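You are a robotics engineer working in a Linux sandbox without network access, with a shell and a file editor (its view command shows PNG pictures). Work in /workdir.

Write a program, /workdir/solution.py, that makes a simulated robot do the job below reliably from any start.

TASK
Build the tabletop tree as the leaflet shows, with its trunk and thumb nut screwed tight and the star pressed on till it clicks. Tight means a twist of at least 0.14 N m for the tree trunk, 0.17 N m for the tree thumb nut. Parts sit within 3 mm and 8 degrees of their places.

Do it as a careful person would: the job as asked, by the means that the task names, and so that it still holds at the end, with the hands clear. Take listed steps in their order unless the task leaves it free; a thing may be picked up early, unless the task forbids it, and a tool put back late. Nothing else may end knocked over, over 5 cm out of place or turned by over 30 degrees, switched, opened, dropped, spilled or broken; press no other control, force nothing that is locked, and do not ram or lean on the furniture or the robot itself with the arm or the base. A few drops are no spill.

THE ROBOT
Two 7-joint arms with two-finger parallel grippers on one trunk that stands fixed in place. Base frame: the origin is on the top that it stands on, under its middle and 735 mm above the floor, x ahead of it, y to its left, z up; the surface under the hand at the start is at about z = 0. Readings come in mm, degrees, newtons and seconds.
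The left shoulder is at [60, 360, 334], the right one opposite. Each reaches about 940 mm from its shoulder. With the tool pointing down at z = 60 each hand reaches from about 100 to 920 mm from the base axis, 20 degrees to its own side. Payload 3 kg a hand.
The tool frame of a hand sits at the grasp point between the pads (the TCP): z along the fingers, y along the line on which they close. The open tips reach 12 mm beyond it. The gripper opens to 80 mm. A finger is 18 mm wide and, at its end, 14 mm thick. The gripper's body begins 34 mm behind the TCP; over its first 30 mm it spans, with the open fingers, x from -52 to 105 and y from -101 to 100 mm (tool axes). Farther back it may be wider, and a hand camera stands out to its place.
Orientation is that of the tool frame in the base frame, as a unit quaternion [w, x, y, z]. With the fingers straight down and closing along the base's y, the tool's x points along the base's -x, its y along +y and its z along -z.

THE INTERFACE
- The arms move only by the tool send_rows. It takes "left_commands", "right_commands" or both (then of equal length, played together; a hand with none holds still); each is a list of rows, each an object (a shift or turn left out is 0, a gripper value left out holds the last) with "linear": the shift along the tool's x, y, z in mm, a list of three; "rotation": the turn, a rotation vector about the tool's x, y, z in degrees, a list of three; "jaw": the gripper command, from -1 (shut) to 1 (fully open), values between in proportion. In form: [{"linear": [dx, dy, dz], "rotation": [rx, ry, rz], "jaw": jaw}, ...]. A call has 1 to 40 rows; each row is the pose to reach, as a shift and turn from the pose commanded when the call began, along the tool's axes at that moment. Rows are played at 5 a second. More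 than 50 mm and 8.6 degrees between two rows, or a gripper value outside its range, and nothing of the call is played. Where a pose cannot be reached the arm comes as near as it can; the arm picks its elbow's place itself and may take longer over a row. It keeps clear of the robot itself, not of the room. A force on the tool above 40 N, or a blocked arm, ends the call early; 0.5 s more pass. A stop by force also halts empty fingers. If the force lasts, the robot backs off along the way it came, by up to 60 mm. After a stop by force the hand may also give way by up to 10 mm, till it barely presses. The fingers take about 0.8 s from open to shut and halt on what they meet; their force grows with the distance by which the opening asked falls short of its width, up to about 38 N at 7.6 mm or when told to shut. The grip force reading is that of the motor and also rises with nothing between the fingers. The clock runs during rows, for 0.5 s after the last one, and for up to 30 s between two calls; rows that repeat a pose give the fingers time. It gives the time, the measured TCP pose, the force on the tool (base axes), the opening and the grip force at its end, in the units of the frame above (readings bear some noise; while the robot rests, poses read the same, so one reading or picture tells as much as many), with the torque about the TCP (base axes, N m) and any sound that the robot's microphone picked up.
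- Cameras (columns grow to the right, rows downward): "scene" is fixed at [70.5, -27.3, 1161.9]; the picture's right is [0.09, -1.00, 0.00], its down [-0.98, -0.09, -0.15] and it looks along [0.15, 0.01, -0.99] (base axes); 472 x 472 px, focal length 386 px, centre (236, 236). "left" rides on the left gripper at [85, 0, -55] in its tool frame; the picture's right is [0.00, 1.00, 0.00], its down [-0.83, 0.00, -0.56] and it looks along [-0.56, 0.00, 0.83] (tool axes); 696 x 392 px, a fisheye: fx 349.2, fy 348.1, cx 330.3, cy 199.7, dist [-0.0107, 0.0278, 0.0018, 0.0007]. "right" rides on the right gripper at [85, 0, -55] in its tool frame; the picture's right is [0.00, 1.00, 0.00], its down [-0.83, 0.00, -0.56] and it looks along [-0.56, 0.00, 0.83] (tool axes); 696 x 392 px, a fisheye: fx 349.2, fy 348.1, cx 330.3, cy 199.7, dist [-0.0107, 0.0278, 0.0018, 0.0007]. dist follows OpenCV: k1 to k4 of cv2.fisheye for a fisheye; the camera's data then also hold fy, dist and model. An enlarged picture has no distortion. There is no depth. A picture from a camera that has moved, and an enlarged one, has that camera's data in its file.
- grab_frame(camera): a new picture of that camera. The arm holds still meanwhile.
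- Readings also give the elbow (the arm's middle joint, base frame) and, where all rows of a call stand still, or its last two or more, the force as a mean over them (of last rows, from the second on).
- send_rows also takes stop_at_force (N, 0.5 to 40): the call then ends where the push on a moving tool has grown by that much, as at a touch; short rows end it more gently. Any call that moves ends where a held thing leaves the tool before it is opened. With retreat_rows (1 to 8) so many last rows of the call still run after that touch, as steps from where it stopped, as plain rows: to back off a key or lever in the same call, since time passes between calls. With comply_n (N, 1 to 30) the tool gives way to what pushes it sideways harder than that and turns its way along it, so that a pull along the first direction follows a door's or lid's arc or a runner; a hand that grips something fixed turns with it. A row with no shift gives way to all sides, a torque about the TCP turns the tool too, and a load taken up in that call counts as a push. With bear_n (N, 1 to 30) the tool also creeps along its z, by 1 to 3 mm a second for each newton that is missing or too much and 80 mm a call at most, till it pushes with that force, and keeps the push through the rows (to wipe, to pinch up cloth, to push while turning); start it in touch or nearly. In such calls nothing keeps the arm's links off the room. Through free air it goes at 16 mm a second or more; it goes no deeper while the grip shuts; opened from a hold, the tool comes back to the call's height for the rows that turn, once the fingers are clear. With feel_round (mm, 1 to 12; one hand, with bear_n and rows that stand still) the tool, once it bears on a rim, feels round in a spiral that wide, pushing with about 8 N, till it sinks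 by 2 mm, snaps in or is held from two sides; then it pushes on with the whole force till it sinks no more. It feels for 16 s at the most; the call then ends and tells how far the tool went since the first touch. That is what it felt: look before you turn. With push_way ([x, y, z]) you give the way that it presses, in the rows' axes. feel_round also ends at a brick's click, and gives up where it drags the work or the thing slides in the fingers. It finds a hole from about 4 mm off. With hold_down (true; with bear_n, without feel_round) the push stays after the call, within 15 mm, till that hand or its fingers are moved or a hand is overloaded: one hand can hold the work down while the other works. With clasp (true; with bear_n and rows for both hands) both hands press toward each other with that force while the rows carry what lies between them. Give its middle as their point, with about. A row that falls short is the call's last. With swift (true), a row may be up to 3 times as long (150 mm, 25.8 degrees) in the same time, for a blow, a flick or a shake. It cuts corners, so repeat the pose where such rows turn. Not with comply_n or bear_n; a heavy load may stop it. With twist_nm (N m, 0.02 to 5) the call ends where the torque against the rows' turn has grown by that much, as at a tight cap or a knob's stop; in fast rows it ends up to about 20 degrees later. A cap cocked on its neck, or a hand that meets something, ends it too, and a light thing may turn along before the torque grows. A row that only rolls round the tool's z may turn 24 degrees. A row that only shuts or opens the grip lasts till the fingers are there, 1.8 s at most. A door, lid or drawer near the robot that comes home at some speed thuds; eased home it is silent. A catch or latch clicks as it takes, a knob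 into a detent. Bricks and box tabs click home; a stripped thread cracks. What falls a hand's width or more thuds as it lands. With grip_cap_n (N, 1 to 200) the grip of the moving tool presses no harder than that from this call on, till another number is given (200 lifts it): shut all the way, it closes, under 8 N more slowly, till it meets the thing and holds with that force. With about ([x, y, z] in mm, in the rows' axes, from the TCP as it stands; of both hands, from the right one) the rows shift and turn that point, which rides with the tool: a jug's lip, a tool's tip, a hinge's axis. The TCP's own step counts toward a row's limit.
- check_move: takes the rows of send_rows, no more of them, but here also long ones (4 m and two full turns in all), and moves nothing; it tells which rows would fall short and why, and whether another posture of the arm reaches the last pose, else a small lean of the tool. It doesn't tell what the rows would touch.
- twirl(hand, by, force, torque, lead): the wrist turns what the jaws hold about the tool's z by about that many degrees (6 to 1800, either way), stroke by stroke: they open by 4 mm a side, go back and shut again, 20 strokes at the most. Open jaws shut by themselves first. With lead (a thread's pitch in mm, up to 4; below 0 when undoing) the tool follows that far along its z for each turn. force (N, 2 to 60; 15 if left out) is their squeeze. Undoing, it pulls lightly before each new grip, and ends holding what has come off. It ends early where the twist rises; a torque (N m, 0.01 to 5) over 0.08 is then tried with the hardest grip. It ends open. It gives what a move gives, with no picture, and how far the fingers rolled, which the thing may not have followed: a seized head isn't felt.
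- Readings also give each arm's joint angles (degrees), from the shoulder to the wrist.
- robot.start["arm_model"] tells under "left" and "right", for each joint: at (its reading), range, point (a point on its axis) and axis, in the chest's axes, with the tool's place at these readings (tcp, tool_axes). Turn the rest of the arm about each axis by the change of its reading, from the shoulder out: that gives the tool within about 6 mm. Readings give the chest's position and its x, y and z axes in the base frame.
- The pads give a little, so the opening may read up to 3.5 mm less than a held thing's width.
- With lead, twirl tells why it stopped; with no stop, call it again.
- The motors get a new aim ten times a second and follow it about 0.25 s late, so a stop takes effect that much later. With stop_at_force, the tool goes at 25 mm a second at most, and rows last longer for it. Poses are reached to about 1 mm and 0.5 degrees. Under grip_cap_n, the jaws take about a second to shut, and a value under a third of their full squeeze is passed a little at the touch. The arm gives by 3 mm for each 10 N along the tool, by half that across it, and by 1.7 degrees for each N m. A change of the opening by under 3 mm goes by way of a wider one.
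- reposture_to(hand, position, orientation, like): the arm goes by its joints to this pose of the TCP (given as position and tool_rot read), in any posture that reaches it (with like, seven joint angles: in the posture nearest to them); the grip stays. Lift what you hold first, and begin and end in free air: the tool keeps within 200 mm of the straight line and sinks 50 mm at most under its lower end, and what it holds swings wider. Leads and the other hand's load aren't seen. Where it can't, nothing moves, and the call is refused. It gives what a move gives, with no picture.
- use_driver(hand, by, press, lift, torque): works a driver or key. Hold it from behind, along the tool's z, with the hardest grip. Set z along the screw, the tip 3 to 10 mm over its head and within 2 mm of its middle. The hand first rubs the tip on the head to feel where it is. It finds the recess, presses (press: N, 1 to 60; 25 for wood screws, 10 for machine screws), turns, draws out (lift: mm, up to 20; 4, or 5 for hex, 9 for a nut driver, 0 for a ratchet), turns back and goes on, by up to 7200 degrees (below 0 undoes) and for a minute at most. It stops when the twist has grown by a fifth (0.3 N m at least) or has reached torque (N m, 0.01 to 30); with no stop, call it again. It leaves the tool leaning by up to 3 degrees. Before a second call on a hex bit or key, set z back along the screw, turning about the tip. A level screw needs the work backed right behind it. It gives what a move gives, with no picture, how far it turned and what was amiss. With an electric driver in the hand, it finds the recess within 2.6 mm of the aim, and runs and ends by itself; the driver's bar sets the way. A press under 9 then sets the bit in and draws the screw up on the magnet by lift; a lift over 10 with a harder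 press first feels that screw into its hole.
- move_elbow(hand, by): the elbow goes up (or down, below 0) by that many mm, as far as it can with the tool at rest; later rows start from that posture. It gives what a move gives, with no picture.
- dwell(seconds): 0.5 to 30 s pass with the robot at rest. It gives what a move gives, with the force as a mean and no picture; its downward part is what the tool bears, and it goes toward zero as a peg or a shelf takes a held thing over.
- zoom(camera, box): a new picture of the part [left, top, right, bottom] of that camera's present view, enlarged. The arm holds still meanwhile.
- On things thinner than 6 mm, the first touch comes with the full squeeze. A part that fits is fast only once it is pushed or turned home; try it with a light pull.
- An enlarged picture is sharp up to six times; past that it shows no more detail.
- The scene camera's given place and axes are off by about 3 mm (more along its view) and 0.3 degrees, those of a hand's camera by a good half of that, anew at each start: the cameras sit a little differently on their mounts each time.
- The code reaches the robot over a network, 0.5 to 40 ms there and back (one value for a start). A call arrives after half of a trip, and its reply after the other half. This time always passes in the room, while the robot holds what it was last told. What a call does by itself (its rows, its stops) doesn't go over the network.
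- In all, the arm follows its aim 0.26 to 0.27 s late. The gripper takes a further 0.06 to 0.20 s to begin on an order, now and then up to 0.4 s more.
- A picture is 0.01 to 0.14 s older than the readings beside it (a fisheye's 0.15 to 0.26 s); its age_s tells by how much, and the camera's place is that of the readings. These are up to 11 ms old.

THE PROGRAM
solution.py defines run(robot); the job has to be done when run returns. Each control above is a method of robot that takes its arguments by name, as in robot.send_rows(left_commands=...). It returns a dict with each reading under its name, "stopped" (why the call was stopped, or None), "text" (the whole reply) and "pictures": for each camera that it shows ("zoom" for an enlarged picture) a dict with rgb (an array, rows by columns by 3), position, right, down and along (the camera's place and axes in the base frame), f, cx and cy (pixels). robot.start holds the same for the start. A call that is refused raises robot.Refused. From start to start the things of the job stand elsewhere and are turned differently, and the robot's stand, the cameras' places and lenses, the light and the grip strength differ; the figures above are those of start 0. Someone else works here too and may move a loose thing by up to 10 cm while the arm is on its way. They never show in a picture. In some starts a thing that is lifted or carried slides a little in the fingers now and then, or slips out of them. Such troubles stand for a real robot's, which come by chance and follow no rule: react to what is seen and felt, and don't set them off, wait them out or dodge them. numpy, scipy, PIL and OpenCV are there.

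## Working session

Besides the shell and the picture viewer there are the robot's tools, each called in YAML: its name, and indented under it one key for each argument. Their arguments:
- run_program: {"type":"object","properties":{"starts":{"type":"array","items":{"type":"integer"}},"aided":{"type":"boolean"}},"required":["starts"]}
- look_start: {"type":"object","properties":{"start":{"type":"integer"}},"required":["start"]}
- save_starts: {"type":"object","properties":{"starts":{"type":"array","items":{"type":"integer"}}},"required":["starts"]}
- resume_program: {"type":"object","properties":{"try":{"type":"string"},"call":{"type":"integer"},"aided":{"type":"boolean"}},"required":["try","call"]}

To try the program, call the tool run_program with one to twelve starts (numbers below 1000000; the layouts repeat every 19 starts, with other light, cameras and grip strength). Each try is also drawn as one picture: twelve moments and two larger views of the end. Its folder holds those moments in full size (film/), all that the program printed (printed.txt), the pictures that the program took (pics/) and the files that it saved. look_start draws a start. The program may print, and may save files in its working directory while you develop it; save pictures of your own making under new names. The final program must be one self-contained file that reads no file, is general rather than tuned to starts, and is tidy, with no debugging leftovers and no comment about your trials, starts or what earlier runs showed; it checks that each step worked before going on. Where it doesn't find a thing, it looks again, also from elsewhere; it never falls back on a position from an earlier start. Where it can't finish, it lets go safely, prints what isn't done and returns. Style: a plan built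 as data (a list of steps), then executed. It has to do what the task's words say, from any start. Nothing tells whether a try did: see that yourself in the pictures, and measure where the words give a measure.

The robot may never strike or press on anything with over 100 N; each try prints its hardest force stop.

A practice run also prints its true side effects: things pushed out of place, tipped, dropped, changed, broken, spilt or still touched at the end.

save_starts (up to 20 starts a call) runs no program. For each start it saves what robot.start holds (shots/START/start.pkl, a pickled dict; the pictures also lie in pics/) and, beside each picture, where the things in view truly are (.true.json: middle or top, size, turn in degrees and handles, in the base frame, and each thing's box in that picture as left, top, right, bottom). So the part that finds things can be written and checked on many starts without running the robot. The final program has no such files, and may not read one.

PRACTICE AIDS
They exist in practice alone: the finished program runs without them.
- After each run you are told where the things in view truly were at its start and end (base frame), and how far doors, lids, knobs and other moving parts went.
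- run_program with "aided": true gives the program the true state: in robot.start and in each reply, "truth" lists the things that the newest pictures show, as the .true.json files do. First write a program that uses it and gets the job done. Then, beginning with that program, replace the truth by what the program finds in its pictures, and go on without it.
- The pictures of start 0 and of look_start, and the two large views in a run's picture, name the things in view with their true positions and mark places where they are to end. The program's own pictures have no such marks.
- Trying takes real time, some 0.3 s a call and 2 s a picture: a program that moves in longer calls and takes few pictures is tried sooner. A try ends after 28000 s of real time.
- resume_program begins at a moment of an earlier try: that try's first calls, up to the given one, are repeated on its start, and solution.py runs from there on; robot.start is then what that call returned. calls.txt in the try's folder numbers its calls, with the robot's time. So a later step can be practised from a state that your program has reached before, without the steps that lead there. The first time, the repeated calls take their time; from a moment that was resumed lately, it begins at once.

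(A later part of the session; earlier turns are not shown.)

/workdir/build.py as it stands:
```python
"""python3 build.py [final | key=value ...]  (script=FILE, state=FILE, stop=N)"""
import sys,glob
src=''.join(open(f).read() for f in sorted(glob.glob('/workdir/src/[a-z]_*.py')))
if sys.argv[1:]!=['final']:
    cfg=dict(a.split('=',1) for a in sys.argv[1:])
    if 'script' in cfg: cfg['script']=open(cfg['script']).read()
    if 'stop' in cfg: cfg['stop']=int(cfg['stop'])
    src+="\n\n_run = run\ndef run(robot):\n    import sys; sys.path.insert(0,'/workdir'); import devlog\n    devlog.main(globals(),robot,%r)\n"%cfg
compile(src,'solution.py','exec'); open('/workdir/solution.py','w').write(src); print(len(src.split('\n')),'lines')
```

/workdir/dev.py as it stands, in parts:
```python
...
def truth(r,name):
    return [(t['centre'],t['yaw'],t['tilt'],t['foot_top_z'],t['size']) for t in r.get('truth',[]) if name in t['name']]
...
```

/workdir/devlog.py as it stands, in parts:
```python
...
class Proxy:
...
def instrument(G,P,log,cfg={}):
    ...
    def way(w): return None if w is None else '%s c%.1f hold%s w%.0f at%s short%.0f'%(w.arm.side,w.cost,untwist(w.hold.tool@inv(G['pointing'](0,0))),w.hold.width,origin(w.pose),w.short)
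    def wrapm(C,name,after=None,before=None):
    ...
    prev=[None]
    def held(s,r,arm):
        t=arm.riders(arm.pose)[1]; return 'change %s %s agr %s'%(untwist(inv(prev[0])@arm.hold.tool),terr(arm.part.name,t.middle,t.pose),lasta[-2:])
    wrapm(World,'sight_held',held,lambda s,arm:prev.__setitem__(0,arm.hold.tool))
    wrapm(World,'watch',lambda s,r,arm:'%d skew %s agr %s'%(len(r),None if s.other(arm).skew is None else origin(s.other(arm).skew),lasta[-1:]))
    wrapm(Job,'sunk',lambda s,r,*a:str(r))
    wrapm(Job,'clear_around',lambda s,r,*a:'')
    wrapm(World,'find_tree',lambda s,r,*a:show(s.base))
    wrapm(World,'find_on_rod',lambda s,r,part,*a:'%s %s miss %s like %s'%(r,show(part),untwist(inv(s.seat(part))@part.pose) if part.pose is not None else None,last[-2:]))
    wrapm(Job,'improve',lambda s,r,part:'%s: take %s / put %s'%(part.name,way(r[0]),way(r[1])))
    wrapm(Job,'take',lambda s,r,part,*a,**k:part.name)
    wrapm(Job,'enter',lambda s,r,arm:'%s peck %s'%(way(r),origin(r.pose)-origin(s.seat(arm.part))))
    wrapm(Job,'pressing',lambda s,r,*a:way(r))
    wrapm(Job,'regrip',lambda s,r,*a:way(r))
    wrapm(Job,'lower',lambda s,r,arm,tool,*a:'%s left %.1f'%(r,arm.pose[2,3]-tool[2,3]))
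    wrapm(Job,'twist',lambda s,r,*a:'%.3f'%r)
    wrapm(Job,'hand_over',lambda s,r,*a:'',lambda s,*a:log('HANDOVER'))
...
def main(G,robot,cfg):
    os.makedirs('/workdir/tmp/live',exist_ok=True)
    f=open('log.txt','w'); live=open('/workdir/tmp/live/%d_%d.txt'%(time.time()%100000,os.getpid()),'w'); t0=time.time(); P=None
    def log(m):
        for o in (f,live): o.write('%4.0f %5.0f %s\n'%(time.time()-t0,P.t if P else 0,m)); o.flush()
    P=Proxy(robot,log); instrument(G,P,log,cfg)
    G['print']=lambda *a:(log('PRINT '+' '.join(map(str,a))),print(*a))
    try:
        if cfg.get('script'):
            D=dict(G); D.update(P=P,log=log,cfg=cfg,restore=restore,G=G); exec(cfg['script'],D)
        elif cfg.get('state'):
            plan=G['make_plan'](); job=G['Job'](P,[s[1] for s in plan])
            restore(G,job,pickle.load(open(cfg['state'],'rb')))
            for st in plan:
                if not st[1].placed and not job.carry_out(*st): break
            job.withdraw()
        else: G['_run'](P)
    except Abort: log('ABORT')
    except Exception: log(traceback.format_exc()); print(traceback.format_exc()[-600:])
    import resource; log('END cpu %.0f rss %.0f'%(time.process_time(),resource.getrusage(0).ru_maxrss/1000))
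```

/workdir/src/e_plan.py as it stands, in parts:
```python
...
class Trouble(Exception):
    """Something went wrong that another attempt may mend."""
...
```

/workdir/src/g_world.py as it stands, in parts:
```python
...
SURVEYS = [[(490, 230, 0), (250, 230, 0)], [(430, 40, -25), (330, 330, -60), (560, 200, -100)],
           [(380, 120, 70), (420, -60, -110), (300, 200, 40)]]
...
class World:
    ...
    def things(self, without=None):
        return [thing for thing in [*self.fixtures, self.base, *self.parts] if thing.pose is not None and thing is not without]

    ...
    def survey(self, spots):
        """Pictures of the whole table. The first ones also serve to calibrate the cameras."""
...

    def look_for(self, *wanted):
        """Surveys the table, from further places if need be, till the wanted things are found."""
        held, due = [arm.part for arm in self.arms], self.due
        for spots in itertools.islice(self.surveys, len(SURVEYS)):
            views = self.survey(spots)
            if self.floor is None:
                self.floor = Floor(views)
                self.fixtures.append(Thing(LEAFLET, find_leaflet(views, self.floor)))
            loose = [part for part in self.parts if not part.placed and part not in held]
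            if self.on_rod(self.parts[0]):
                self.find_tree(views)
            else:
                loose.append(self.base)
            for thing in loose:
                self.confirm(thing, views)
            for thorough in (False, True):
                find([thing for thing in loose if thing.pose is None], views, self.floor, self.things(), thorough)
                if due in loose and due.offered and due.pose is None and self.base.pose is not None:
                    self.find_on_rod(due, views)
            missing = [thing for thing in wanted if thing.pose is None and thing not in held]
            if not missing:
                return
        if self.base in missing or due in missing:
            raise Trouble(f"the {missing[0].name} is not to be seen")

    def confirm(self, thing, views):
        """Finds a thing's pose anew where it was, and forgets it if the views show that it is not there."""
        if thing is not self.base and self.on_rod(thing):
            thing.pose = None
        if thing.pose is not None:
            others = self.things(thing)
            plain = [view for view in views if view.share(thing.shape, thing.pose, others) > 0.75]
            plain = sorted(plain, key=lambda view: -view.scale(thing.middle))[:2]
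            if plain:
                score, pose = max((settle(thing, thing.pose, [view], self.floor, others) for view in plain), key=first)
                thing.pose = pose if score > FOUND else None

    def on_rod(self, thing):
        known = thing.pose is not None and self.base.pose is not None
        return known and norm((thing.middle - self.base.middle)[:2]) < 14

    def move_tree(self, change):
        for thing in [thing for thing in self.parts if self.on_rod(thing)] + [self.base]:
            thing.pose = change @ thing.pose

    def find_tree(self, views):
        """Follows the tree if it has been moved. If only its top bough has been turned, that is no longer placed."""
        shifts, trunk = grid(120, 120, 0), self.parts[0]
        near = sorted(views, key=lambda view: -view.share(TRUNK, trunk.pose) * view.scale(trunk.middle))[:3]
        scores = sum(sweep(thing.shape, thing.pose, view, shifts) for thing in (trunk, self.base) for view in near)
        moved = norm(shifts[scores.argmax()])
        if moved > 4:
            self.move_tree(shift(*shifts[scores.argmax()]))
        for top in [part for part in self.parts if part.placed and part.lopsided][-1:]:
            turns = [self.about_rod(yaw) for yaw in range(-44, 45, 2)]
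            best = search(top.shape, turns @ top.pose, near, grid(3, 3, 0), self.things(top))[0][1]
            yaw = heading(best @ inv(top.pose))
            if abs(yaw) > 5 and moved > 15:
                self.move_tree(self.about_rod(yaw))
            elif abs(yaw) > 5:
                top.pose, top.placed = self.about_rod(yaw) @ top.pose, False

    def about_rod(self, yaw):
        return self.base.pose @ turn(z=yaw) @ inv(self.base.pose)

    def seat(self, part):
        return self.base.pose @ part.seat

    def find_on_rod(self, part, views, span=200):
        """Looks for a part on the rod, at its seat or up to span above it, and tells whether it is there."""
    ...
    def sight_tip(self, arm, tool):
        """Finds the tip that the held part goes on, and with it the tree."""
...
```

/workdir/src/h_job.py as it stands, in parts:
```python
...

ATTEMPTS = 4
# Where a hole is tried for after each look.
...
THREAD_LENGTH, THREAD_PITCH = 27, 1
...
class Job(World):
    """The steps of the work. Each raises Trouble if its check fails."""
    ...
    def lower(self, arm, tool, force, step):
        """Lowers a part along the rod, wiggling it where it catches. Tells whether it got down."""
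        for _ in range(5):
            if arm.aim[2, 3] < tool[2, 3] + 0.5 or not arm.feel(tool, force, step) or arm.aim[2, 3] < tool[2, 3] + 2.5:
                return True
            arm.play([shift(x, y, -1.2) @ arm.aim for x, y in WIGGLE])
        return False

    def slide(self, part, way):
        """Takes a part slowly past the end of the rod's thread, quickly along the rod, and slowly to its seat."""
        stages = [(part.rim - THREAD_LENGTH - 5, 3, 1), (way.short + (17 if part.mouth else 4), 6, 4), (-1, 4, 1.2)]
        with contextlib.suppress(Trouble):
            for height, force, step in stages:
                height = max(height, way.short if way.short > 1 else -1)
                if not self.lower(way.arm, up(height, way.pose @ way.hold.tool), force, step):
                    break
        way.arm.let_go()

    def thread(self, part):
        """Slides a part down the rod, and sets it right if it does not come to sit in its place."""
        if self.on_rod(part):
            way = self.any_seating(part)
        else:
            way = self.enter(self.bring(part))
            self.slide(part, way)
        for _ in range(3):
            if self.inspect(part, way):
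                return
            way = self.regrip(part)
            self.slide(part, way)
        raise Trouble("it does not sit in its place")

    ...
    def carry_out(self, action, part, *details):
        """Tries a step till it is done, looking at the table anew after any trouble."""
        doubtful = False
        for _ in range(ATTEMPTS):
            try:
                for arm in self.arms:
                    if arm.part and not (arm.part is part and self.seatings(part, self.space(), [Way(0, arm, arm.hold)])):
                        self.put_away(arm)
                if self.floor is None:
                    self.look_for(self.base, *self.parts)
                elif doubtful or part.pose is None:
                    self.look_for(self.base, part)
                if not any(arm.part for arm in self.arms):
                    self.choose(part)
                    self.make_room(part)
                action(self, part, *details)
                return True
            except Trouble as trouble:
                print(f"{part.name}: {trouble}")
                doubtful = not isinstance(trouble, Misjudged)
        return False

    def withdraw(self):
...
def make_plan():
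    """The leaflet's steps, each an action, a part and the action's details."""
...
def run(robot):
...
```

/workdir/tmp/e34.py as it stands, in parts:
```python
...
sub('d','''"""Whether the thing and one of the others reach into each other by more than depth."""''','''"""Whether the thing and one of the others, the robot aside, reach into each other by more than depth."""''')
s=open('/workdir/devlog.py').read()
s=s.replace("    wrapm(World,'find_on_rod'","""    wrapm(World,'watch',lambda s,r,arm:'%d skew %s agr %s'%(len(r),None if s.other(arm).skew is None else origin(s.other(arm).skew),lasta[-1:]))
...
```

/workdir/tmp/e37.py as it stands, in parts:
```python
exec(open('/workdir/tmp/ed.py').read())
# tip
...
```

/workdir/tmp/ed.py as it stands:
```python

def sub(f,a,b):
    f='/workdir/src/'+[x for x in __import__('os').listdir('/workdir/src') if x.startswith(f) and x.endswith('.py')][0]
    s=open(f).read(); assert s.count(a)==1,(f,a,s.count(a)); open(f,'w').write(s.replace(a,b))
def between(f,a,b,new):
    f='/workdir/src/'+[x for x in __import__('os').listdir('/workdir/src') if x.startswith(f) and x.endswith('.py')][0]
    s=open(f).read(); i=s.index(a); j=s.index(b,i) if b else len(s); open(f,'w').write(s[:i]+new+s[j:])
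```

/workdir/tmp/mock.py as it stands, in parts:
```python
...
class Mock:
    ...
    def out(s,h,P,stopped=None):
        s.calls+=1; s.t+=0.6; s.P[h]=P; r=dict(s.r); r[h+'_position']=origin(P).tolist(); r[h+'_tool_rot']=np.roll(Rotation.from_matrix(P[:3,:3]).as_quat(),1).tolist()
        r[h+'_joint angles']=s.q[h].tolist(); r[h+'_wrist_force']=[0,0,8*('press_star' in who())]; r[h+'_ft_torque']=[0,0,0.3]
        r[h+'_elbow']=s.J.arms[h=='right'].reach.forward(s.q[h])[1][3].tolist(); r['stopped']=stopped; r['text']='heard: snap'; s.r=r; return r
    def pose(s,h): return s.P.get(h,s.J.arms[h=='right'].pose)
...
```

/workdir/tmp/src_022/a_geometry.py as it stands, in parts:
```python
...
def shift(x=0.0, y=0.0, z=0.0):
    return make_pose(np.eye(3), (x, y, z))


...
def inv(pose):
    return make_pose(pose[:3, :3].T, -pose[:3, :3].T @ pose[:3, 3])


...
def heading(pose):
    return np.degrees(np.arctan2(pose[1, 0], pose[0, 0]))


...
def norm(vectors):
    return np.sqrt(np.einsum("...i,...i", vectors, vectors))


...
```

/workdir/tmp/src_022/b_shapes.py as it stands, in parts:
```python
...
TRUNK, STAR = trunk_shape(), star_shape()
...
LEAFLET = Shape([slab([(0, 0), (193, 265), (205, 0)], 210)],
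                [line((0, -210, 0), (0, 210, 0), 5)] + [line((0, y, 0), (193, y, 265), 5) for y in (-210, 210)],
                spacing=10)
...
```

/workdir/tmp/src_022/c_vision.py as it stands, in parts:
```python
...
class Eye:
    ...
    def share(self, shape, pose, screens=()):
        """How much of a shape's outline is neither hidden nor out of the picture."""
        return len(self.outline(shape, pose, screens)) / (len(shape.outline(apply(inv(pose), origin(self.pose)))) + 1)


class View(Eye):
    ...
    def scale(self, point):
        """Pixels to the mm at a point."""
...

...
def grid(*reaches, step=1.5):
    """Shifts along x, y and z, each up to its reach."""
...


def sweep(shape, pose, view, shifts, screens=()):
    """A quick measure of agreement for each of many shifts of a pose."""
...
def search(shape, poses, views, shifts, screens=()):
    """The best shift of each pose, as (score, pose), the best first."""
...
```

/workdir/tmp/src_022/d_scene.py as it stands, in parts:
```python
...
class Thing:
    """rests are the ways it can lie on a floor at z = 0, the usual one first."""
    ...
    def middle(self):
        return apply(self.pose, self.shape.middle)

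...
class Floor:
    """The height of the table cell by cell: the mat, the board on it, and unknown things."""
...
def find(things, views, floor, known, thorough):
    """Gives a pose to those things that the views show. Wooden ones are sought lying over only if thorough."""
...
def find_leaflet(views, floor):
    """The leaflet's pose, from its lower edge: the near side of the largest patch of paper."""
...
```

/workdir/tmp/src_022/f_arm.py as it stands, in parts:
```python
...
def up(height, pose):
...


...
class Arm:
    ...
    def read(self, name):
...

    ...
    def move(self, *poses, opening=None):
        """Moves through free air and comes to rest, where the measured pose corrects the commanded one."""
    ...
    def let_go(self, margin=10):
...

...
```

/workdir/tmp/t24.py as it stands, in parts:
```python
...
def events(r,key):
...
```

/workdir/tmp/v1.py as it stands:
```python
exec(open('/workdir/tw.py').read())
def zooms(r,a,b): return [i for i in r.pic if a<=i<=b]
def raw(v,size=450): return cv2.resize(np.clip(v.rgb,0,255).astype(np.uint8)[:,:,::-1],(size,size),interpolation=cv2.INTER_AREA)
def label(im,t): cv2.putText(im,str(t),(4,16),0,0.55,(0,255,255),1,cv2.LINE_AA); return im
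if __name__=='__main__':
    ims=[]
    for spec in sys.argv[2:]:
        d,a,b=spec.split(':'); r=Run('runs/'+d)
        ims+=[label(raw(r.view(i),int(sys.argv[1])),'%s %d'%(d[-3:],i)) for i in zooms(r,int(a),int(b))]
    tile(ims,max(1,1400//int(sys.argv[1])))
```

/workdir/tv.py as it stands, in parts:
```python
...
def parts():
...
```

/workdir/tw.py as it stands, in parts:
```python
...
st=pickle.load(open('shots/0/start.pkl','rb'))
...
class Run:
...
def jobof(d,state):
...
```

```bash
cd /workdir; cat src/c_*.py src/d_*.py
```

```text
# ---------------------------------------------------------------- pictures

# Brightness counts for less than colour, as shadows have edges too.
CHANNELS = np.array([[0.33, 0.33, 0.33], [1.6, -1.6, 0], [0.6, 0.6, -1.2]], np.float32).T

# Colours by how much redder and bluer they are than the board, and whether they glare.
COLOURS = {
    "dark": lambda r, b, glare: (r + b < -0.33) & (b - r > 0.25),
    "pale": lambda r, b, glare: (r + b < -0.33) & (b - r <= 0.25) & (r < -0.2),
    "green": lambda r, b, glare: (r + b < -0.33) & (r < -0.2),
    "gold": lambda r, b, glare: (b < -0.3) & (r > -0.18) | glare,
    "red": lambda r, b, glare: (r > 0.25) & (b > -0.05),
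    "wood": lambda r, b, glare: (abs(r - 0.05) < 0.17) & (b > -0.3) & (b - r < 0.16),
    "board": lambda r, b, glare: np.hypot(r, b) < 0.09,
    "paper": lambda r, b, glare: np.hypot(r + 0.11, b - 0.16) < 0.08,
    "mat": lambda r, b, glare: np.hypot(r + 0.28, b - 0.11) < 0.11,
}


def tint(rgb):
    red, green, blue = cv2.split(cv2.log(rgb + 5))
    return red - green, blue - green


class Camera:
    """A hand camera: its lens, its place on the tool with a correction, and how it sees the board's wood."""

    def __init__(self, picture, tool):
        axes = Rotation.from_matrix(np.column_stack([picture["right"], picture["down"], picture["along"]]))
        self.lens = picture
        self.size = np.array(picture["rgb"].shape[1::-1])
        self.mount = inv(tool) @ make_pose(axes.as_matrix(), picture["position"])
        self.fix = np.eye(4)
        self.wood = np.zeros(2)

    def pixels(self, local):
        """Where points in the camera's frame fall in its whole picture."""
        angle = np.arctan2(norm(local[..., :2]), local[..., 2])[..., None]
        bent = angle * np.polyval([*self.lens["dist"][::-1], 1], angle * angle)
        return unit(local[..., :2]) * bent * (self.lens["f"], self.lens["fy"]) + (self.lens["cx"], self.lens["cy"])


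class Eye:
    """A hand camera at a pose of its tool, with the things that may hide others from it."""

    def __init__(self, camera, tool, screens):
        self.camera, self.tool, self.screens = camera, tool, list(screens)

    @property
    def pose(self):
        return self.tool @ self.camera.mount @ self.camera.fix

    def shows(self, local):
        pixels = self.camera.pixels(local)
        return ((pixels > 0) & (pixels < self.camera.size)).all(-1)

    def outline(self, shape, pose, screens=()):
        """The edge samples of a shape at a pose that show from here."""
        eye = origin(self.pose)
        edges = shape.outline(apply(inv(pose), eye))
        edges = edges[self.shows(apply(inv(self.pose) @ pose, edges[:, 0]))]
        for other in [*self.screens, *screens]:
            edges = edges[~other.hides(apply(pose, edges[:, 0]), eye, 0.7)]
        return edges

    def share(self, shape, pose, screens=()):
        """How much of a shape's outline is neither hidden nor out of the picture."""
        return len(self.outline(shape, pose, screens)) / (len(shape.outline(apply(inv(pose), origin(self.pose)))) + 1)


class View(Eye):
    """An enlarged picture."""

    def __init__(self, picture, camera, tool, screens=()):
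        super().__init__(camera, tool, screens)
        self.rgb = picture["rgb"].astype(np.float32)
        self.f, self.centre = picture["f"], np.array([picture["cx"], picture["cy"]])
        self.blurs, self.grains, self.masks = {}, {}, {}

    def project(self, local):
        return self.f * local[..., :2] / np.maximum(local[..., 2:], 1) + self.centre

    def shows(self, local):
        pixels = self.project(local)
        return ((pixels > 3) & (pixels < np.array(self.rgb.shape[1::-1]) - 4)).all(-1) & super().shows(local)

    def scale(self, point):
        """Pixels to the mm at a point."""
        return self.f / max(30, apply(inv(self.pose), point)[2])

    def blurred(self, width):
        level = max(0, round(2 * np.log2(width / 0.8)))
        if level not in self.blurs:
            self.blurs[level] = cv2.GaussianBlur(self.rgb, (0, 0), 0.8 * 2 ** (level / 2))
        return self.blurs[level]

    def grain(self, scale):
        """How much the picture is shrunk to 1.5 pixels a mm, and its edges' doubled directions there."""
        shrink = 1.5 ** -max(0, round(np.log(scale / 1.5) / np.log(1.5)))
        if shrink not in self.grains:
            small = cv2.resize(self.rgb, None, fx=shrink, fy=shrink, interpolation=cv2.INTER_AREA)
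            small = cv2.GaussianBlur(small, (0, 0), 0.9)
            level = small.mean(-1, keepdims=True) + 20
            dy, dx = (d @ CHANNELS / level for d in np.gradient(small, axis=(0, 1)))
            xx, yy, xy = (dx * dx).sum(-1), (dy * dy).sum(-1), (dx * dy).sum(-1)
            grain = np.dstack([xx - yy, 2 * xy]) / (xx + yy + 0.03 ** 2)[..., None]
            self.grains[shrink] = cv2.GaussianBlur(grain, (0, 0), 0.8)
        return shrink, self.grains[shrink]

    def mask(self, colour):
        """Where the picture has a colour."""
        if colour not in self.masks:
            rgb = self.blurred(1.1)
            red, blue = tint(rgb)
            glare = cv2.inRange(rgb, (235,) * 3, (256,) * 3) > 0
            self.masks[colour] = COLOURS[colour](red - self.camera.wood[0], blue - self.camera.wood[1], glare)
        return self.masks[colour]

    def matches(self, colour, points):
        """Which points of the room show in this view with a colour."""
        local = apply(inv(self.pose), points)
        x, y = np.moveaxis(self.project(local).round().astype(int), -1, 0)
        match = self.mask(colour)[y.clip(0, self.rgb.shape[0] - 1), x.clip(0, self.rgb.shape[1] - 1)]
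        match[match] = self.shows(local[match])
        return match

    def trace(self, edges, local):
        """The pixels of edge samples, and the directions across the edges there."""
        pixels = self.project(apply(local, edges[:, 0]))
        along = unit(self.project(apply(local, edges[:, 0] + 0.1 * edges[:, 1])) - pixels)
        return pixels, along[:, ::-1] * (-1, 1)


def nearest_edges(view, pixels, across, reach, dark):
    """For each sample the offset in pixels to the likeliest edge within reach, and its strength."""
    blur = max(0.8, reach / 6)
    steps = np.linspace(-1.25, 1.25, 21) * reach
    along = across[:, ::-1] * (1, -1)
    colours = 0
    for aside in (-2 * blur, 0, 2 * blur):
        spots = (pixels + aside * along)[:, None] + steps[:, None] * across[:, None]
        colours = colours + cv2.remap(view.blurred(blur), spots.astype(np.float32), None, cv2.INTER_CUBIC,
                                      borderMode=cv2.BORDER_REPLICATE) / 3
    pace = steps[1] - steps[0]
    rise = (colours[:, 2:] - colours[:, :-2]) @ CHANNELS / (2 * pace)
    slope = np.maximum(rise[..., 0], 0) if dark else norm(rise)
    before, here, after = slope[:, :-2], slope[:, 1:-1], slope[:, 2:]
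    offset = steps[2:-2] + pace * np.clip(0.5 * (before - after) / (before - 2 * here + after - 1e-9), -0.5, 0.5)
    contrast = here * 2.5 * np.hypot(blur, 1) / (colours[:, 2:-2].mean(-1) + 20)
    strength = contrast ** 2 / (contrast ** 2 + 0.12 ** 2) * ((here >= before) & (here >= after))
    best = np.argmax(strength * np.sqrt(contrast) * np.exp(-1.5 * (offset / reach) ** 2), 1)
    rows = np.arange(len(pixels))
    return offset[rows, best], strength[rows, best]


def adjust(shape, views, locate, spread, reaches, screens=()):
    """Fits the numbers x so that the shape at locate(x, view) lies on the edges in the views.

    spread is how far each number may be from zero, reaches how far edges are sought in each round.
    """
    spread = np.array(spread, float)
    x = np.zeros(len(spread))
    for reach in reaches:
        slopes, misses, weights, widths = [], [], [], []
        for view in views:
            pose, back = locate(x, view), inv(view.pose)
            edges = view.outline(shape, pose, screens)
            if len(edges) < 5:
                continue
            pixels, across = view.trace(edges, back @ pose)
            span = max(3.0, reach * view.scale(apply(pose, edges[:, 0].mean(0))))
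            miss, strength = nearest_edges(view, pixels, across, span, shape.dark)
            moved = [view.project(apply(back @ locate(x + 0.01 * step, view), edges[:, 0])) for step in np.eye(len(x))]
            slopes.append(((np.array(moved) - pixels) * across).sum(-1).T / 0.01)
            misses.append(miss)
            weights.append(strength)
            widths.append(np.full(len(miss), span))
        if not slopes:
            break
        slopes, misses, weights, widths = (np.concatenate(v) for v in (slopes, misses, weights, widths))
        change = np.zeros(len(x))
        for tolerance in (0.8, 0.5, 0.3, 0.2, 0.2):
            trust = weights / (1 + ((misses - slopes @ change) / (tolerance * widths)) ** 2) ** 2 / (0.5 * widths) ** 2
            normal = (slopes.T * trust) @ slopes + np.diag(spread ** -2)
            change = np.linalg.solve(normal, slopes.T @ (trust * misses) - x / spread ** 2)
        x = x + change
    return x


def agreement(shape, pose, views, screens=()):
    """The share of a shape's visible outline that lies on edges in the views."""
    hits = []
    for view in views:
        edges = view.outline(shape, pose, screens)
        if len(edges):
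            slack = max(1.3, 0.5 * view.scale(apply(pose, edges[:, 0].mean(0))))
            miss, strength = nearest_edges(view, *view.trace(edges, inv(view.pose) @ pose), 2.5 * slack, shape.dark)
            hits.extend(strength * np.exp(-0.5 * (miss / slack) ** 2))
    return np.sum(hits) / (len(hits) + 5)


def fit(shape, pose, views, spread, reach=2.5, screens=(), frame=None):
    """The pose near the given one that suits the views best. spread is along and about the frame's axes."""
    frame = shift(*apply(pose, shape.middle)) if frame is None else frame
    rest = inv(frame) @ pose

    def locate(x, view=None):
        return frame @ twist(x) @ rest

    return locate(adjust(shape, views, locate, spread, np.geomspace(reach, 0.9, 5), screens))


def grid(*reaches, step=1.5):
    """Shifts along x, y and z, each up to its reach."""
    return box(*(np.arange(-(reach // step), reach // step + 1) * step for reach in reaches))


def sweep(shape, pose, view, shifts, screens=()):
    """A quick measure of agreement for each of many shifts of a pose."""
    edges = view.outline(shape, pose, screens)
    if len(edges) < 12:
        return np.zeros(len(shifts))
    edges = edges[np.linspace(0, len(edges) - 1, min(len(edges), 70)).astype(int)]
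    back = inv(view.pose)
    across = view.trace(edges, back @ pose)[1]
    doubled = np.c_[across[:, 0] ** 2 - across[:, 1] ** 2, 2 * across.prod(1)].astype(np.float32)
    shrink, grain = view.grain(view.scale(apply(pose, edges[:, 0].mean(0))))
    x, y, z = (np.add.outer(a, b) for a, b in zip((back[:3, :3] @ shifts.T).astype(np.float32),
                                                  apply(back @ pose, edges[:, 0]).T.astype(np.float32)))
    zoom, centre = np.float32(view.f * shrink) / z, ((view.centre + 0.5) * shrink - 0.5).astype(np.float32)
    seen = cv2.remap(grain, x * zoom + centre[0], y * zoom + centre[1], cv2.INTER_NEAREST)
    return seen.reshape(len(shifts), -1) @ doubled.ravel() / (len(edges) + 5)


def search(shape, poses, views, shifts, screens=()):
    """The best shift of each pose, as (score, pose), the best first."""
    found = []
    for pose in poses:
        scores = sum(sweep(shape, pose, view, shifts, screens) for view in views) / len(views)
        found.append((scores.max(), shift(*shifts[scores.argmax()]) @ pose))
    return sorted(found, key=lambda item: -item[0])


# ---------------------------------------------------------------- the table and what is on it

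BOARD_TOP, CLUTTER_TOP = 9, 80
FOUND = 0.5  # the agreement from which a thing counts as seen


@dataclass(eq=False)
class Thing:
    """rests are the ways it can lie on a floor at z = 0, the usual one first."""
    shape: Shape
    pose: np.ndarray = None
    name: str = ""
    colour: str = "wood"
    rests: list = field(default_factory=list)

    @property
    def middle(self):
        return apply(self.pose, self.shape.middle)

    def hides(self, points, eye, margin):
        back = inv(self.pose)
        return self.shape.hides(apply(back, points), apply(back, eye), margin)

    def overlaps(self, others, depth):
        """Whether the thing and one of the others, the robot aside, reach into each other by more than depth."""
        for other in (other for other in others if other.shape not in (COLUMN, MAST)):
            apart = norm(self.middle - other.middle)
            if apart < 13:
                return True
            if apart < self.shape.radius + other.shape.radius:
                for a, b in ((self, other), (other, self)):
                    points = apply(inv(a.pose), apply(b.pose, b.shape.skin))
                    if any(((points @ p[:, :3].T + p[:, 3]).max(1) < -depth).any() for p in a.shape.planes):
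                        return True
        return False


def resting(shape, *turns):
    """Poses that set a shape, turned in these ways, on z = 0 with its middle over the origin."""
    poses = [way @ shift(*-shape.middle) for way in turns]
    return [shift(z=-apply(pose, shape.corners)[:, 2].min()) @ pose for pose in poses]


class Floor:
    """The height of the table cell by cell: the mat, the board on it, and unknown things."""
    STEP, CORNER, CELLS = 4, np.array([-40, -800]), (220, 400)

    def __init__(self, views):
        seen = {colour: self.map(views, colour, z) for colour, z in (("board", BOARD_TOP), ("mat", 0))}
        self.board = self.largest(seen["board"] & ~seen["mat"], 3)
        rim = cv2.convexHull(cv2.findNonZero(self.board.astype(np.uint8)))
        self.board = cv2.fillConvexPoly(np.zeros(self.CELLS, np.uint8), rim, 1) > 0
        table = self.opened(seen["mat"], 7) | self.board
        clutter = self.opened(~table, 15)
        self.heights = np.where(clutter, CLUTTER_TOP, self.board * BOARD_TOP)
        self.low, self.high = (pick(self.points(0)[table], 0)[:2] for pick in (np.min, np.max))

    def points(self, z):
        cells = np.moveaxis(np.indices(self.CELLS), 0, -1) * self.STEP + self.CORNER
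        return np.dstack([cells, np.zeros(self.CELLS) + z])

    def map(self, views, colour, z):
        return np.any([view.matches(colour, self.points(z)) for view in views], 0)

    @staticmethod
    def opened(mask, size):
        disc = cv2.getStructuringElement(cv2.MORPH_ELLIPSE, (size, size))
        return cv2.morphologyEx(mask.astype(np.uint8), cv2.MORPH_OPEN, disc) > 0

    def largest(self, mask, size):
        _, labels, stats, _ = cv2.connectedComponentsWithStats(self.opened(mask, size).astype(np.uint8))
        return labels == 1 + np.argmax(np.r_[stats[1:, cv2.CC_STAT_AREA], 0])

    def at(self, points):
        cells = np.round((np.asarray(points)[..., :2] - self.CORNER) / self.STEP).astype(int)
        return self.heights[tuple(np.moveaxis(np.clip(cells, 0, np.array(self.CELLS) - 1), -1, 0))]


def patches(view, colour, floor, known):
    """The patches of a colour that no known thing explains, as points a little above the table."""
    mask = Floor.opened(view.mask(colour)[::2, ::2], 3)
    eye = origin(view.pose)
    rays = np.c_[(2 * np.c_[columns, rows] - view.centre) / view.f, np.ones(len(rows))] @ view.pose[:3, :3].T
    points = eye + rays * (BOARD_TOP + 14 - eye[2]) / np.minimum(rays[:, 2:], -0.1)
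    keep = view.shows(apply(inv(view.pose), points))
    for thing in [*known, *view.screens]:
        keep[keep] = ~thing.hides(points[keep], eye, 4)
    mask[rows, columns] = keep
    labels = cv2.connectedComponents(cv2.dilate(mask.astype(np.uint8), np.ones((7, 7))))[1][rows, columns] * keep
    found = [points[labels == label] for label in np.unique(labels[keep])]
    return [patch for patch in found
            if 4 * len(patch) > 150 * view.scale(patch[0]) ** 2 and floor.at(patch.mean(0)) < CLUTTER_TOP]


def strip(patch):
    """The middle, heading and length of the fullest straight strip in a patch."""
    yaws = np.radians(np.arange(0, 180, 4))
    across = (patch[:, :2] - patch[:, :2].mean(0)) @ [-np.sin(yaws), np.cos(yaws)]
    offsets = np.arange(-60, 61, 6)
    counts = (abs(across[::len(patch) // 300 + 1, :, None] - offsets) < 9).sum(0)
    way, offset = np.unravel_index(counts.argmax(), counts.shape)
    inside = abs(across[:, way] - offsets[offset]) < 22
    middle, size, yaw = cv2.minAreaRect(patch[inside, :2].astype(np.float32))
    return np.array(middle), yaw + 90 * (size[1] > size[0]), max(size)


def guesses(thing, rest, views, floor, marks):
    """Rough poses for a thing in one of its rests, as (score, pose, view). marks are its colour's patches."""
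    def standing(place, yaws, tilts=(0,)):
        return [shift(*place[:2], BOARD_TOP - 3 if tilt else floor.at(place) % CLUTTER_TOP)
                @ turn(z=yaw) @ turn(y=tilt) @ rest for yaw in yaws for tilt in tilts]

    yaws = range(0, 360, 12) if 1 < lean(rest) < 179 or thing.shape is STAR else [0]
    if thing.colour == "wood":
        for place in grid(450, 720, 0, step=90) + (400, 0, 20):
            near = [view for view in views if view.shows(apply(inv(view.pose), place))]
            for view in sorted(near, key=lambda v: norm(origin(v.pose) - place))[:2]:
                yield from ((*peak, view) for peak in peaks(thing.shape, standing(place, yaws), view, floor))
    for view, patch in marks:
        place, tilts = patch.mean(0), [0]
        if thing.colour in ("dark", "pale"):
            place, yaw, length = strip(patch)
            if abs(length - np.ptp(thing.shape.corners[:, 0])) > 25:
                continue
            yaws = [yaw + side + off for side in (0, 180)[:1 + (abs(rest[2, 1]) > 0.5)] for off in (-4, -2, 0, 2, 4)]
            if (floor.at(place + grid(16, 16, 0, step=16)[:, :2] * length / 60) == 0).any():
                tilts += [-10, -5, 5, 10]
        reach = 24 if thing.shape is STAR else 14
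        yield *search(thing.shape, standing(place, yaws, tilts), [view], grid(reach, reach, 0))[0], view


def peaks(shape, poses, view, floor):
    """The good places for a shape within a tile of the table."""
    shifts = grid(48, 48, 0, step=1.6)
    free = floor.at(origin(poses[0]) + shifts) < CLUTTER_TOP
    if not free.any():
        return
    scores = np.array([sweep(shape, pose, view, shifts) for pose in poses]) * free
    for _ in range(3):
        way, spot = np.unravel_index(scores.argmax(), scores.shape)
        yield scores[way, spot], shift(*shifts[spot]) @ poses[way]
        scores[:, norm(shifts - shifts[spot]) < 18] = 0


def colour_share(thing, pose, view, screens):
    """How much of what shows of a thing at a pose has its colour."""
    eye = origin(view.pose)
    points = apply(pose, thing.shape.skin[::len(thing.shape.skin) // 150 + 1])
    points = points[Thing(thing.shape, pose).hides(points, eye, -1.5) & view.shows(apply(inv(view.pose), points))]
    for other in [*view.screens, *screens]:
        points = points[~other.hides(points, eye, 1)]
    near = 0.42 * view.matches("green", points) * (thing.colour in ("dark", "pale"))
    return np.maximum(view.matches(thing.colour, points), near).sum() / (len(points) + 1)


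def likeness(thing, pose, views, screens):
    """How well a thing at a pose explains the views. Its colour counts for less where two views agree on its edges."""
    edges = min(agreement(thing.shape, pose, [view], screens) for view in views)
    colour = np.mean([colour_share(thing, pose, view, screens) for view in views])
    return edges * np.clip(colour / 0.55, 0.7 * (len(views) > 1), 1)


def nearest_rest(thing, pose):
    return max(thing.rests, key=lambda rest: rest[2, :3] @ pose[2, :3])


def levelled(thing, pose):
    """The pose, turned about the thing's middle into the nearest of its rests."""
    rest = nearest_rest(thing, pose)
    level = turn(z=heading(pose @ inv(rest))) @ rest
    return shift(*apply(pose, thing.shape.middle) - apply(level, thing.shape.middle)) @ level


def grounded(thing, pose, view, floor):
    """The pose, moved along the line of sight till the thing rests on the table."""
    points = apply(pose, thing.shape.skin)
    underside = points[points[:, 2] < points[:, 2].min() + 1.5]
    stand = apply(nearest_rest(thing, pose), thing.shape.skin)[:, 2].min()
    ray = apply(pose, thing.shape.middle) - origin(view.pose)
    return shift(*ray * (np.median(floor.at(underside) % CLUTTER_TOP) + stand - underside[:, 2].min()) / ray[2]) @ pose


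def settle(thing, pose, views, floor, screens):
    """Fits a thing on the table, level unless a slant suits the views clearly better. Gives a score too."""
    level = grounded(thing, levelled(thing, pose), views[0], floor)
    level = fit(thing.shape, level, views, (4, 4, 0.3, 0.05, 0.05, 3), 3, screens)
    options = [(likeness(thing, level, views, screens), level)]
    if len(thing.rests) > 1 and (options[0][0] < 0.85 or len(views) > 1):
        for start in (level, pose):
            slanted = fit(thing.shape, start, views, (4, 4, 4, 6, 6, 3), 4, screens)
            score = likeness(thing, slanted, views, screens) - 0.05
            options.append((score, slanted if len(views) > 1 else grounded(thing, slanted, views[0], floor)))
    return max(options, key=first)


def find(things, views, floor, known, thorough):
    """Gives a pose to those things that the views show. Wooden ones are sought lying over only if thorough."""
    marks = {colour: [(view, patch) for view in views if colour != "wood" for patch in patches(view, colour, floor, known)]
             for colour in {thing.colour for thing in things}}
    finds = []
    for thing in {thing.shape: thing for thing in things}.values():
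        for rest in thing.rests if thorough or thing.colour != "wood" else thing.rests[:1]:
            rough = sorted(guesses(thing, rest, views, floor, marks[thing.colour]), key=lambda guess: -guess[0])
            tried = []
            for score, pose, view in rough:
                found = Thing(thing.shape, pose)
                if score < max(0.2, 0.6 * rough[0][0]) or len(tried) > 3 + 2 * sum(t.shape is thing.shape for t in things):
                    break
                if sum(norm(found.middle - place) < 15 for place in tried) < 2 and not found.overlaps(known, 6):
                    tried.append(found.middle)
                    score, found.pose = settle(thing, pose, [view], floor, known)
                    score -= 0.03 * (rest is not thing.rests[0])
                    finds.append((score * min(1, view.share(thing.shape, found.pose, known) / 0.8), found))
    taken = list(known)
    for score, found in sorted(finds, key=lambda item: -item[0]):
        wanted = [thing for thing in things if thing.shape is found.shape and thing.pose is None]
        if wanted and score > FOUND and not found.overlaps(taken, 3):
            wanted[0].pose = found.pose
            taken.append(wanted[0])


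def find_leaflet(views, floor):
    """The leaflet's pose, from its lower edge: the near side of the largest patch of paper."""
    paper = floor.largest(floor.map(views, "paper", BOARD_TOP) & floor.board, 3)
    points = floor.points(BOARD_TOP)[paper]
    if len(points) < 500:
        return None
    edge = points[points[:, 0] < points[:, 0].min() + 30]
    start = shift(edge[:, 0].min(), (edge[:, 1].min() + edge[:, 1].max()) / 2, BOARD_TOP)
    return search(LEAFLET, [start @ turn(z=yaw) for yaw in range(-12, 13, 2)], views, grid(16, 24, 0, step=2))[0][1]


def wood_tint(views):
    """The tint of the board, which is the commonest warm one."""
    tints = np.vstack([np.dstack(tint(view.blurred(1.1)[::8, ::8])).reshape(-1, 2) for view in views])
    warm = tints[(tints[:, 0] > 0.03) & (tints[:, 0] - tints[:, 1] > 0.22)]
    middle = np.median(warm, 0)
    for reach in (0.12, 0.08, 0.05, 0.05):
        middle = warm[norm(warm - middle) < reach].mean(0)
    return middle
```

```bash
cd /workdir; cat tw.py; cat tmp/t24.py; cat tmp/t25.py; cat tmp/S.sh tmp/L.sh; ls runs; nproc
```

```text
exec(open('/workdir/tv.py').read().replace('[a-e]','[a-z]'))
st=pickle.load(open('shots/0/start.pkl','rb'))
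class Rb: start=st
def world(s):
    plan=make_plan(); J=Job(Rb(),[p[1] for p in plan]); P,base,leaf,F=layout(s)
    for a,b in zip(J.parts,P): a.pose=b.pose
    J.base.pose=base.pose; J.fixtures.append(leaf); J.floor=F
    return J
def recs(d):
    f=open(d+'/rec.pkl','rb'); st=pickle.load(f); R=[]
    try:
        while 1: R.append(pickle.load(f))
    except EOFError: return st,R
class Run:
    def __init__(s,d,state=None):
        s.d=d; s.st,s.R=recs(d); s.C=camsof(s.st)
        S=s.S=pickle.load(open(sorted(glob.glob(d+'/state*.pkl'),key=os.path.getmtime)[-1] if state is None else f'{d}/state{state}.pkl','rb'))
        for h,(f,w) in zip(('left','right'),S['fix']): s.C[h].fix,s.C[h].wood=f,w
        s.pic=dict(zip([i for i,r in enumerate(s.R,1) if r[0]=='zoom'],sorted(glob.glob(d+'/pics/*_zoom.png'),key=lambda f:int(os.path.basename(f).split('_')[0]))))
    def view(s,i):
        h=s.R[i-1][1]['camera']; r=next(x[2] for x in s.R[i-1::-1] if h+'_position' in x[2]); T=rd(r,h); v=View(loadpic(s.pic[i]),s.C[h],T,[Thing(fingers(round(r[h+'_finger_gap'])),T)]); v.truth={t['name']:t for t in s.R[i-1][2].get('truth') or []}; return v
    def recal(s):
        for h in s.C:
            ids=[i for i in s.pic if s.R[i-1][1]['camera']==h and s.R[i-1][1]['box'][1]==262][:2]
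            a=Arm.__new__(Arm); a.camera=s.C[h]; it=iter(ids); a.zoom=lambda box:s.view(next(it)); a.calibrate()
        return s
def jobof(d,state):
    import devlog
    class R0: start=pickle.load(open(f'runs/{d}/rec.pkl','rb'))
    plan=make_plan(); J=Job(R0(),[p[1] for p in plan]); devlog.restore(globals(),J,pickle.load(open(f'runs/{d}/state{state}.pkl','rb'))); return J
def sway(w): return None if w is None else '%s c%.1f hold%s w%.0f at%s yaw%.0f short%.0f'%(w.arm.side,w.cost,untwist(w.hold.tool@inv(pointing(0,0))).round(),w.hold.width,origin(w.pose).round(),heading(w.pose),w.short)
import sys; sys.path.insert(0,'/workdir')
exec(open('/workdir/tmp/v1.py').read().split("if __name__")[0])
def events(r,key):
    z=[]; step=0; seen=set()
    for l in open(r.d+'/log.txt'):
        m=re.search(r'STEP (\d+)',l)
        if m: step=int(m.group(1))
        m=re.search(r'#(\d+) zoom',l)
        if m: z.append(int(m.group(1)))
        if key in l and step not in seen: seen.add(step); yield step,z[-2:],l
if __name__=='__main__':
  for d in sys.argv[1:]:
    r=Run('runs/'+d,1); out=[]
    for step,z,l in events(r,' sight_tip '):
        if step==0: continue
        J=jobof(d,step); V=[r.view(i) for i in z]; trk=J.parts[0]; J.parts[step].pose=None
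        J.move_tree(shift(z=9-J.base.pose[2,3])); tip=Thing(ROD_TIP,J.seat(trk)); others=J.things(trk)
        T=V[0].truth.get('tree trunk') or V[1].truth.get('tree trunk')
        tiles = [shift(*tile) @ tip.pose for tile in grid(12, 12, 0, step=6)]
        starts = [tip.pose] + [pose for _, pose in search(tip.shape, tiles, V, grid(3, 3, 0, step=0.75), others)[:6]]
        fits = [fit(tip.shape, start, V, (2, 2, 1, 0.01, 0.01, 0.01), 1.5, others) for start in starts]
        top=[p for p in J.parts[1:] if p.placed][-2:]
        def sc(p):
            ch=shift(*origin(p)-origin(tip.pose))
            return [agreement(tip.shape,p,[v],others) for v in V]+[np.mean([agreement(t.shape,ch@t.pose,V,J.things(t)) for t in top] or [0])]
        far=[p for p in fits if norm(origin(p)-origin(fits[0]))>2.5]
        a=sc(fits[0]); b=max([sc(p) for p in far] or [[0,0,0]],key=lambda s:s[0]+s[1])
        e=norm(origin(fits[0])[:2]-T['centre'][:2]) if T else -1
        if min(a[:2])<0.55 or sum(b[:2])>sum(a[:2])-0.35 or e>1.5: print(d,step,'e%.1f'%e,np.round(a,2),np.round(b,2),flush=True)
import sys; sys.path.insert(0,'/workdir')
exec(open('/workdir/tw.py').read())
J=jobof('022_start134',10); b=J.parts[10]; print(b.middle)
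for p in J.parts[11:]: p.pose=None
S=J.space(b)
O=pickle.load(open('runs/023_start134/out.pkl','rb'))
for side,pitch,yaw,t in O:
    if 'every row' in t or (side,pitch)==('left',48) and yaw in(30,45):
        arm=J.arms[side=='right']; T=shift(78,-228,0)@turn(z=yaw)@holds([(0,0,15,24,0)],[pitch])[0].tool
        st=[arm.reach.solve(up(r,T)[None]) for r in (0,80,200)]; B=st[0][2][0]
        A=S.arm[0].take(S.cells(B[:,0],B[:,1]))-B[:,2]
        try: q=arm.reach.posture(T).round()
        except Trouble: q=None
        hp=apply(T,HAND.skin); 
        print(side[0],pitch,yaw,'OK' if 'every' in t else 'NO',[round(float(s[0][0]),1) for s in st],'L %.0f'%S.hand_lifts(T[None],[38])[0,0],'A %.0f'%A.max(),B[A.argmax()].round(),q,'col %.0f palm %.0f'%(norm(hp[:,:2]-(60,-360)).min(),norm(apply(T,[(0,-102,-67),(0,102,-67)])[:,:2]-(60,-360)).min()))
#!/bin/bash
# S.sh run step [width]: non-call lines of a step
awk -v s=$2 '$3=="STEP"{on=($4==s)} on' /workdir/runs/$1/log.txt | grep -v '  #' | grep -v look_for | cut -c6- | sed -e 's/\[cpu [0-9.]*\] //' -e 's/  */ /g' -e 's/\[ /[/g' | cut -c1-${3:-190}
#!/bin/bash
# L.sh run from to [width]: call lines without zoom/dwell
awk -v a=$2 -v b=$3 '{ if ($3 ~ /^#/) { n=substr($3,2)+0 } } n>=a && n<=b' /workdir/runs/$1/log.txt | grep -v -e zoom -e dwell | cut -c12- | sed -e 's/send_ //' -e 's/  */ /g' -e 's/, /,/g' -e 's/stop_=/s/' -e 's/ (\(left\|right\) hand)//' -e 's/the torque against.*/TWIST/' -e 's/ q\[[^]]*,\([-0-9]*\)\]/ j\1/' | cut -c1-${4:-130}
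002_start1
003_start0
004_start0
005_start0
006_start0
007_start0
008_start0
009_start0
010_start0
011_start0
012_start0
013_start0
014_start0
014_start1
014_start15
014_start17
014_start2
014_start8
015_start0
015_start19
015_start38
016_start0
016_start13
016_start2
016_start7
017_start0
017_start11
017_start13
017_start2
017_start7
018_start0
018_start11
018_start13
018_start16
018_start17
018_start18
018_start2
018_start7
019_start0
019_start13
019_start16
019_start17
019_start18
019_start2
019_start7
020_start100
020_start126
020_start149
020_start19
020_start55
020_start56
020_start59
020_start83
021_start103
021_start123
021_start143
021_start163
021_start20
021_start41
021_start61
021_start82
022_start113
022_start134
022_start161
022_start200
022_start32
022_start52
022_start72
022_start93
023_start134
2
```

```bash
cd /workdir; cat > tmp/e38.py <<'EOF'
exec(open('/workdir/tmp/ed.py').read())
between('g','    def look_for(self','    def confirm(','''    def look_for(self, *wanted):
        """Surveys the table, from further places if need be, till the wanted things are found."""
        held, due = [arm.part for arm in self.arms], self.due
        for spots in itertools.islice(self.surveys, len(SURVEYS)):
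            views = self.survey(spots)
            if self.floor is None:
                self.floor = Floor(views)
                self.fixtures.append(Thing(LEAFLET, find_leaflet(views, self.floor)))
            loose, moved = [part for part in self.parts if not part.placed and part not in held], 0
            if self.on_rod(self.parts[0]):
                moved = self.find_tree(views)
            else:
                loose.append(self.base)
            for thing in loose:
                self.confirm(thing, views)
            for thorough in (False, True):
                find([thing for thing in loose if thing.pose is None], views, self.floor, self.things(), thorough)
                if due in loose and due.offered and due.pose is None and self.base.pose is not None:
                    self.find_on_rod(due, views)
            missing = [thing for thing in wanted if thing.pose is None and thing not in held]
            if moved > 15 or not (missing or self.on_rod(due)):
                self.check_top(views, moved > 15)
            if not missing:
                return
        if self.base in missing or due in missing:
            raise Trouble(f"the {missing[0].name} is not to be seen")

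''')
between('g','    def find_tree(self','    def about_rod(','''    def tree_views(self, views):
        trunk = self.parts[0]
        return sorted(views, key=lambda view: -view.share(TRUNK, trunk.pose) * view.scale(trunk.middle))[:3]

    def find_tree(self, views):
        """Follows the tree if it has been moved, and tells how far that was."""
        shifts = grid(120, 120, 0)
        scores = sum(sweep(thing.shape, thing.pose, view, shifts)
                     for view in self.tree_views(views) for thing in (self.parts[0], self.base))
        best = shifts[scores.argmax()]
        if norm(best) > 4:
            self.move_tree(shift(*best))
        return norm(best)

    def check_top(self, views, moved):
        """Follows a turn of the top bough: that of the whole tree if this was moved, else one to be set right."""
        for top in [part for part in self.parts if part.placed and part.lopsided][-1:]:
            turns = [self.about_rod(yaw) for yaw in range(-44, 45, 2)]
            best = search(top.shape, turns @ top.pose, self.tree_views(views), grid(3, 3, 0), self.things(top))[0][1]
            yaw = heading(best @ inv(top.pose))
            if abs(yaw) > 5 and moved:
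                self.move_tree(self.about_rod(yaw))
            elif abs(yaw) > 5:
                top.pose, top.placed = self.about_rod(yaw) @ top.pose, False

''')
sub('h','ATTEMPTS = 4','ATTEMPTS = 8')
between('h','    def slide(self','    def thread(','''    def slide(self, part, way):
        """Takes a part slowly past the end of the rod's thread, quickly along the rod, and slowly to its seat."""
        arm, tool = way.arm, way.pose @ way.hold.tool
        stages = [(part.rim - THREAD_LENGTH - 5, 3, 1), (way.short + (17 if part.mouth else 4), 6, 4), (-1, 4, 1.2)]
        with contextlib.suppress(Trouble):
            for height, force, step in stages:
                if not self.lower(arm, up(max(height, way.short if way.short > 1 else -1), tool), force, step):
                    break
        if arm.part and arm.pose[2, 3] - tool[2, 3] > max(part.rim - 14, way.short + 3):
            arm.move(up(part.rim + 20, tool))
            raise Trouble("it does not go down the rod")
        arm.let_go()

''')
sub('h','''        """Tries a step till it is done, looking at the table anew after any trouble."""''',
'''        """Tries a step till it is done or an earlier one is seen undone. After any trouble it looks anew."""''')
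sub('h','''                    self.look_for(self.base, part)
''','''                    self.look_for(self.base, part)
                if part is not self.due:
                    return True
''')
between('h','def run(robot):',None,'''def run(robot):
    plan = make_plan()
    job = Job(robot, [part for _, part, *_ in plan])
    for _ in range(len(plan) + ATTEMPTS):
        if not job.due or not job.carry_out(*plan[job.parts.index(job.due)]):
            break
    job.withdraw()
    undone = [part.name for part in job.parts if not part.placed]
    print("Not done: " + ", ".join(undone) if undone else "The tree is built.")
''')
EOF
python3 tmp/e38.py && python3 build.py final
python3 - <<'EOF'
s=open('/workdir/devlog.py').read()
s=s.replace("""            for st in plan:
                if not st[1].placed and not job.carry_out(*st): break
""","""            while job.due and job.carry_out(*plan[job.parts.index(job.due)]): pass
""").replace("""    wrapm(World,'find_on_rod'""","""    wrapm(World,'check_top',lambda s,r,*a:'due %s'%s.due.name)
    wrapm(World,'find_on_rod'""")
open('/workdir/devlog.py','w').write(s)
EOF
cat > tmp/t26.py <<'EOF'
"""re-test sight_tip and check_top on recorded runs"""
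exec(open('/workdir/tmp/t24.py').read().split("if __name__")[0])
for d in sys.argv[1:]:
    r=Run('runs/'+d,1); out=[]
    for step,z,l in events(r,' sight_tip '):
        J=jobof(d,step) if step else None
        if not J: continue
        V=[r.view(i) for i in z]; J.parts[step].pose=None
        T=V[0].truth.get('tree trunk') or V[1].truth.get('tree trunk')
        J.stereo=lambda *a:V
        try:
            J.sight_tip(None,None); out.append('%d:%.1f'%(step,norm(J.base.middle[:2]-T['centre'][:2]) if T else -1))
        except Trouble: out.append('%d:TROUBLE'%step)
    print(d,' '.join(out),flush=True)
EOF
(python3 tmp/t26.py 022_start32 022_start113 021_start82 022_start52 022_start93 022_start161 022_start200 > tmp/o1.txt 2>&1 &) ; python3 tmp/mock.py 1 15; sleep 20; cat tmp/o1.txt
```

```text
2052 lines
layout 1
  sim 1271 calls 545 swings 125 cpu 78
   {'limit': 3, 'q6': 2, '-sink': -13, '-bow': -107, '-air': -6, '-hit': 0, 'wall': 151, 'arms': 213, '-miss': 0}
     limit (3, 'glide<travel<stereo<<lambda><bring<thread bead j4')
     q6 (2, 'feel<take<relocate<g<make_room trunk')
layout 15
  sim 1211 calls 509 swings 130 cpu 64
   {'limit': -3, 'q6': 5, '-sink': 0, '-bow': -122, '-air': -3, '-hit': 0, 'wall': 146, 'arms': 206, '-miss': 0}
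     limit (-3, 'jaws<grip<take<fetch<bring<thread long pale bough j7')
Traceback (most recent call last):
  File "/workdir/tmp/t26.py", line 2, in <module>
    exec(open('/workdir/tmp/t24.py').read().split("if __name__")[0])
    ~~~~^^^^^^^^^^^^^^^^^^^^^^^^^^^^^^^^^^^^^^^^^^^^^^^^^^^^^^^^^^^^
  File "<string>", line 2
    exec(open('/workdir/tmp/v1.py').read().split("
                                                 ^
SyntaxError: unterminated string literal (detected at line 2)
```

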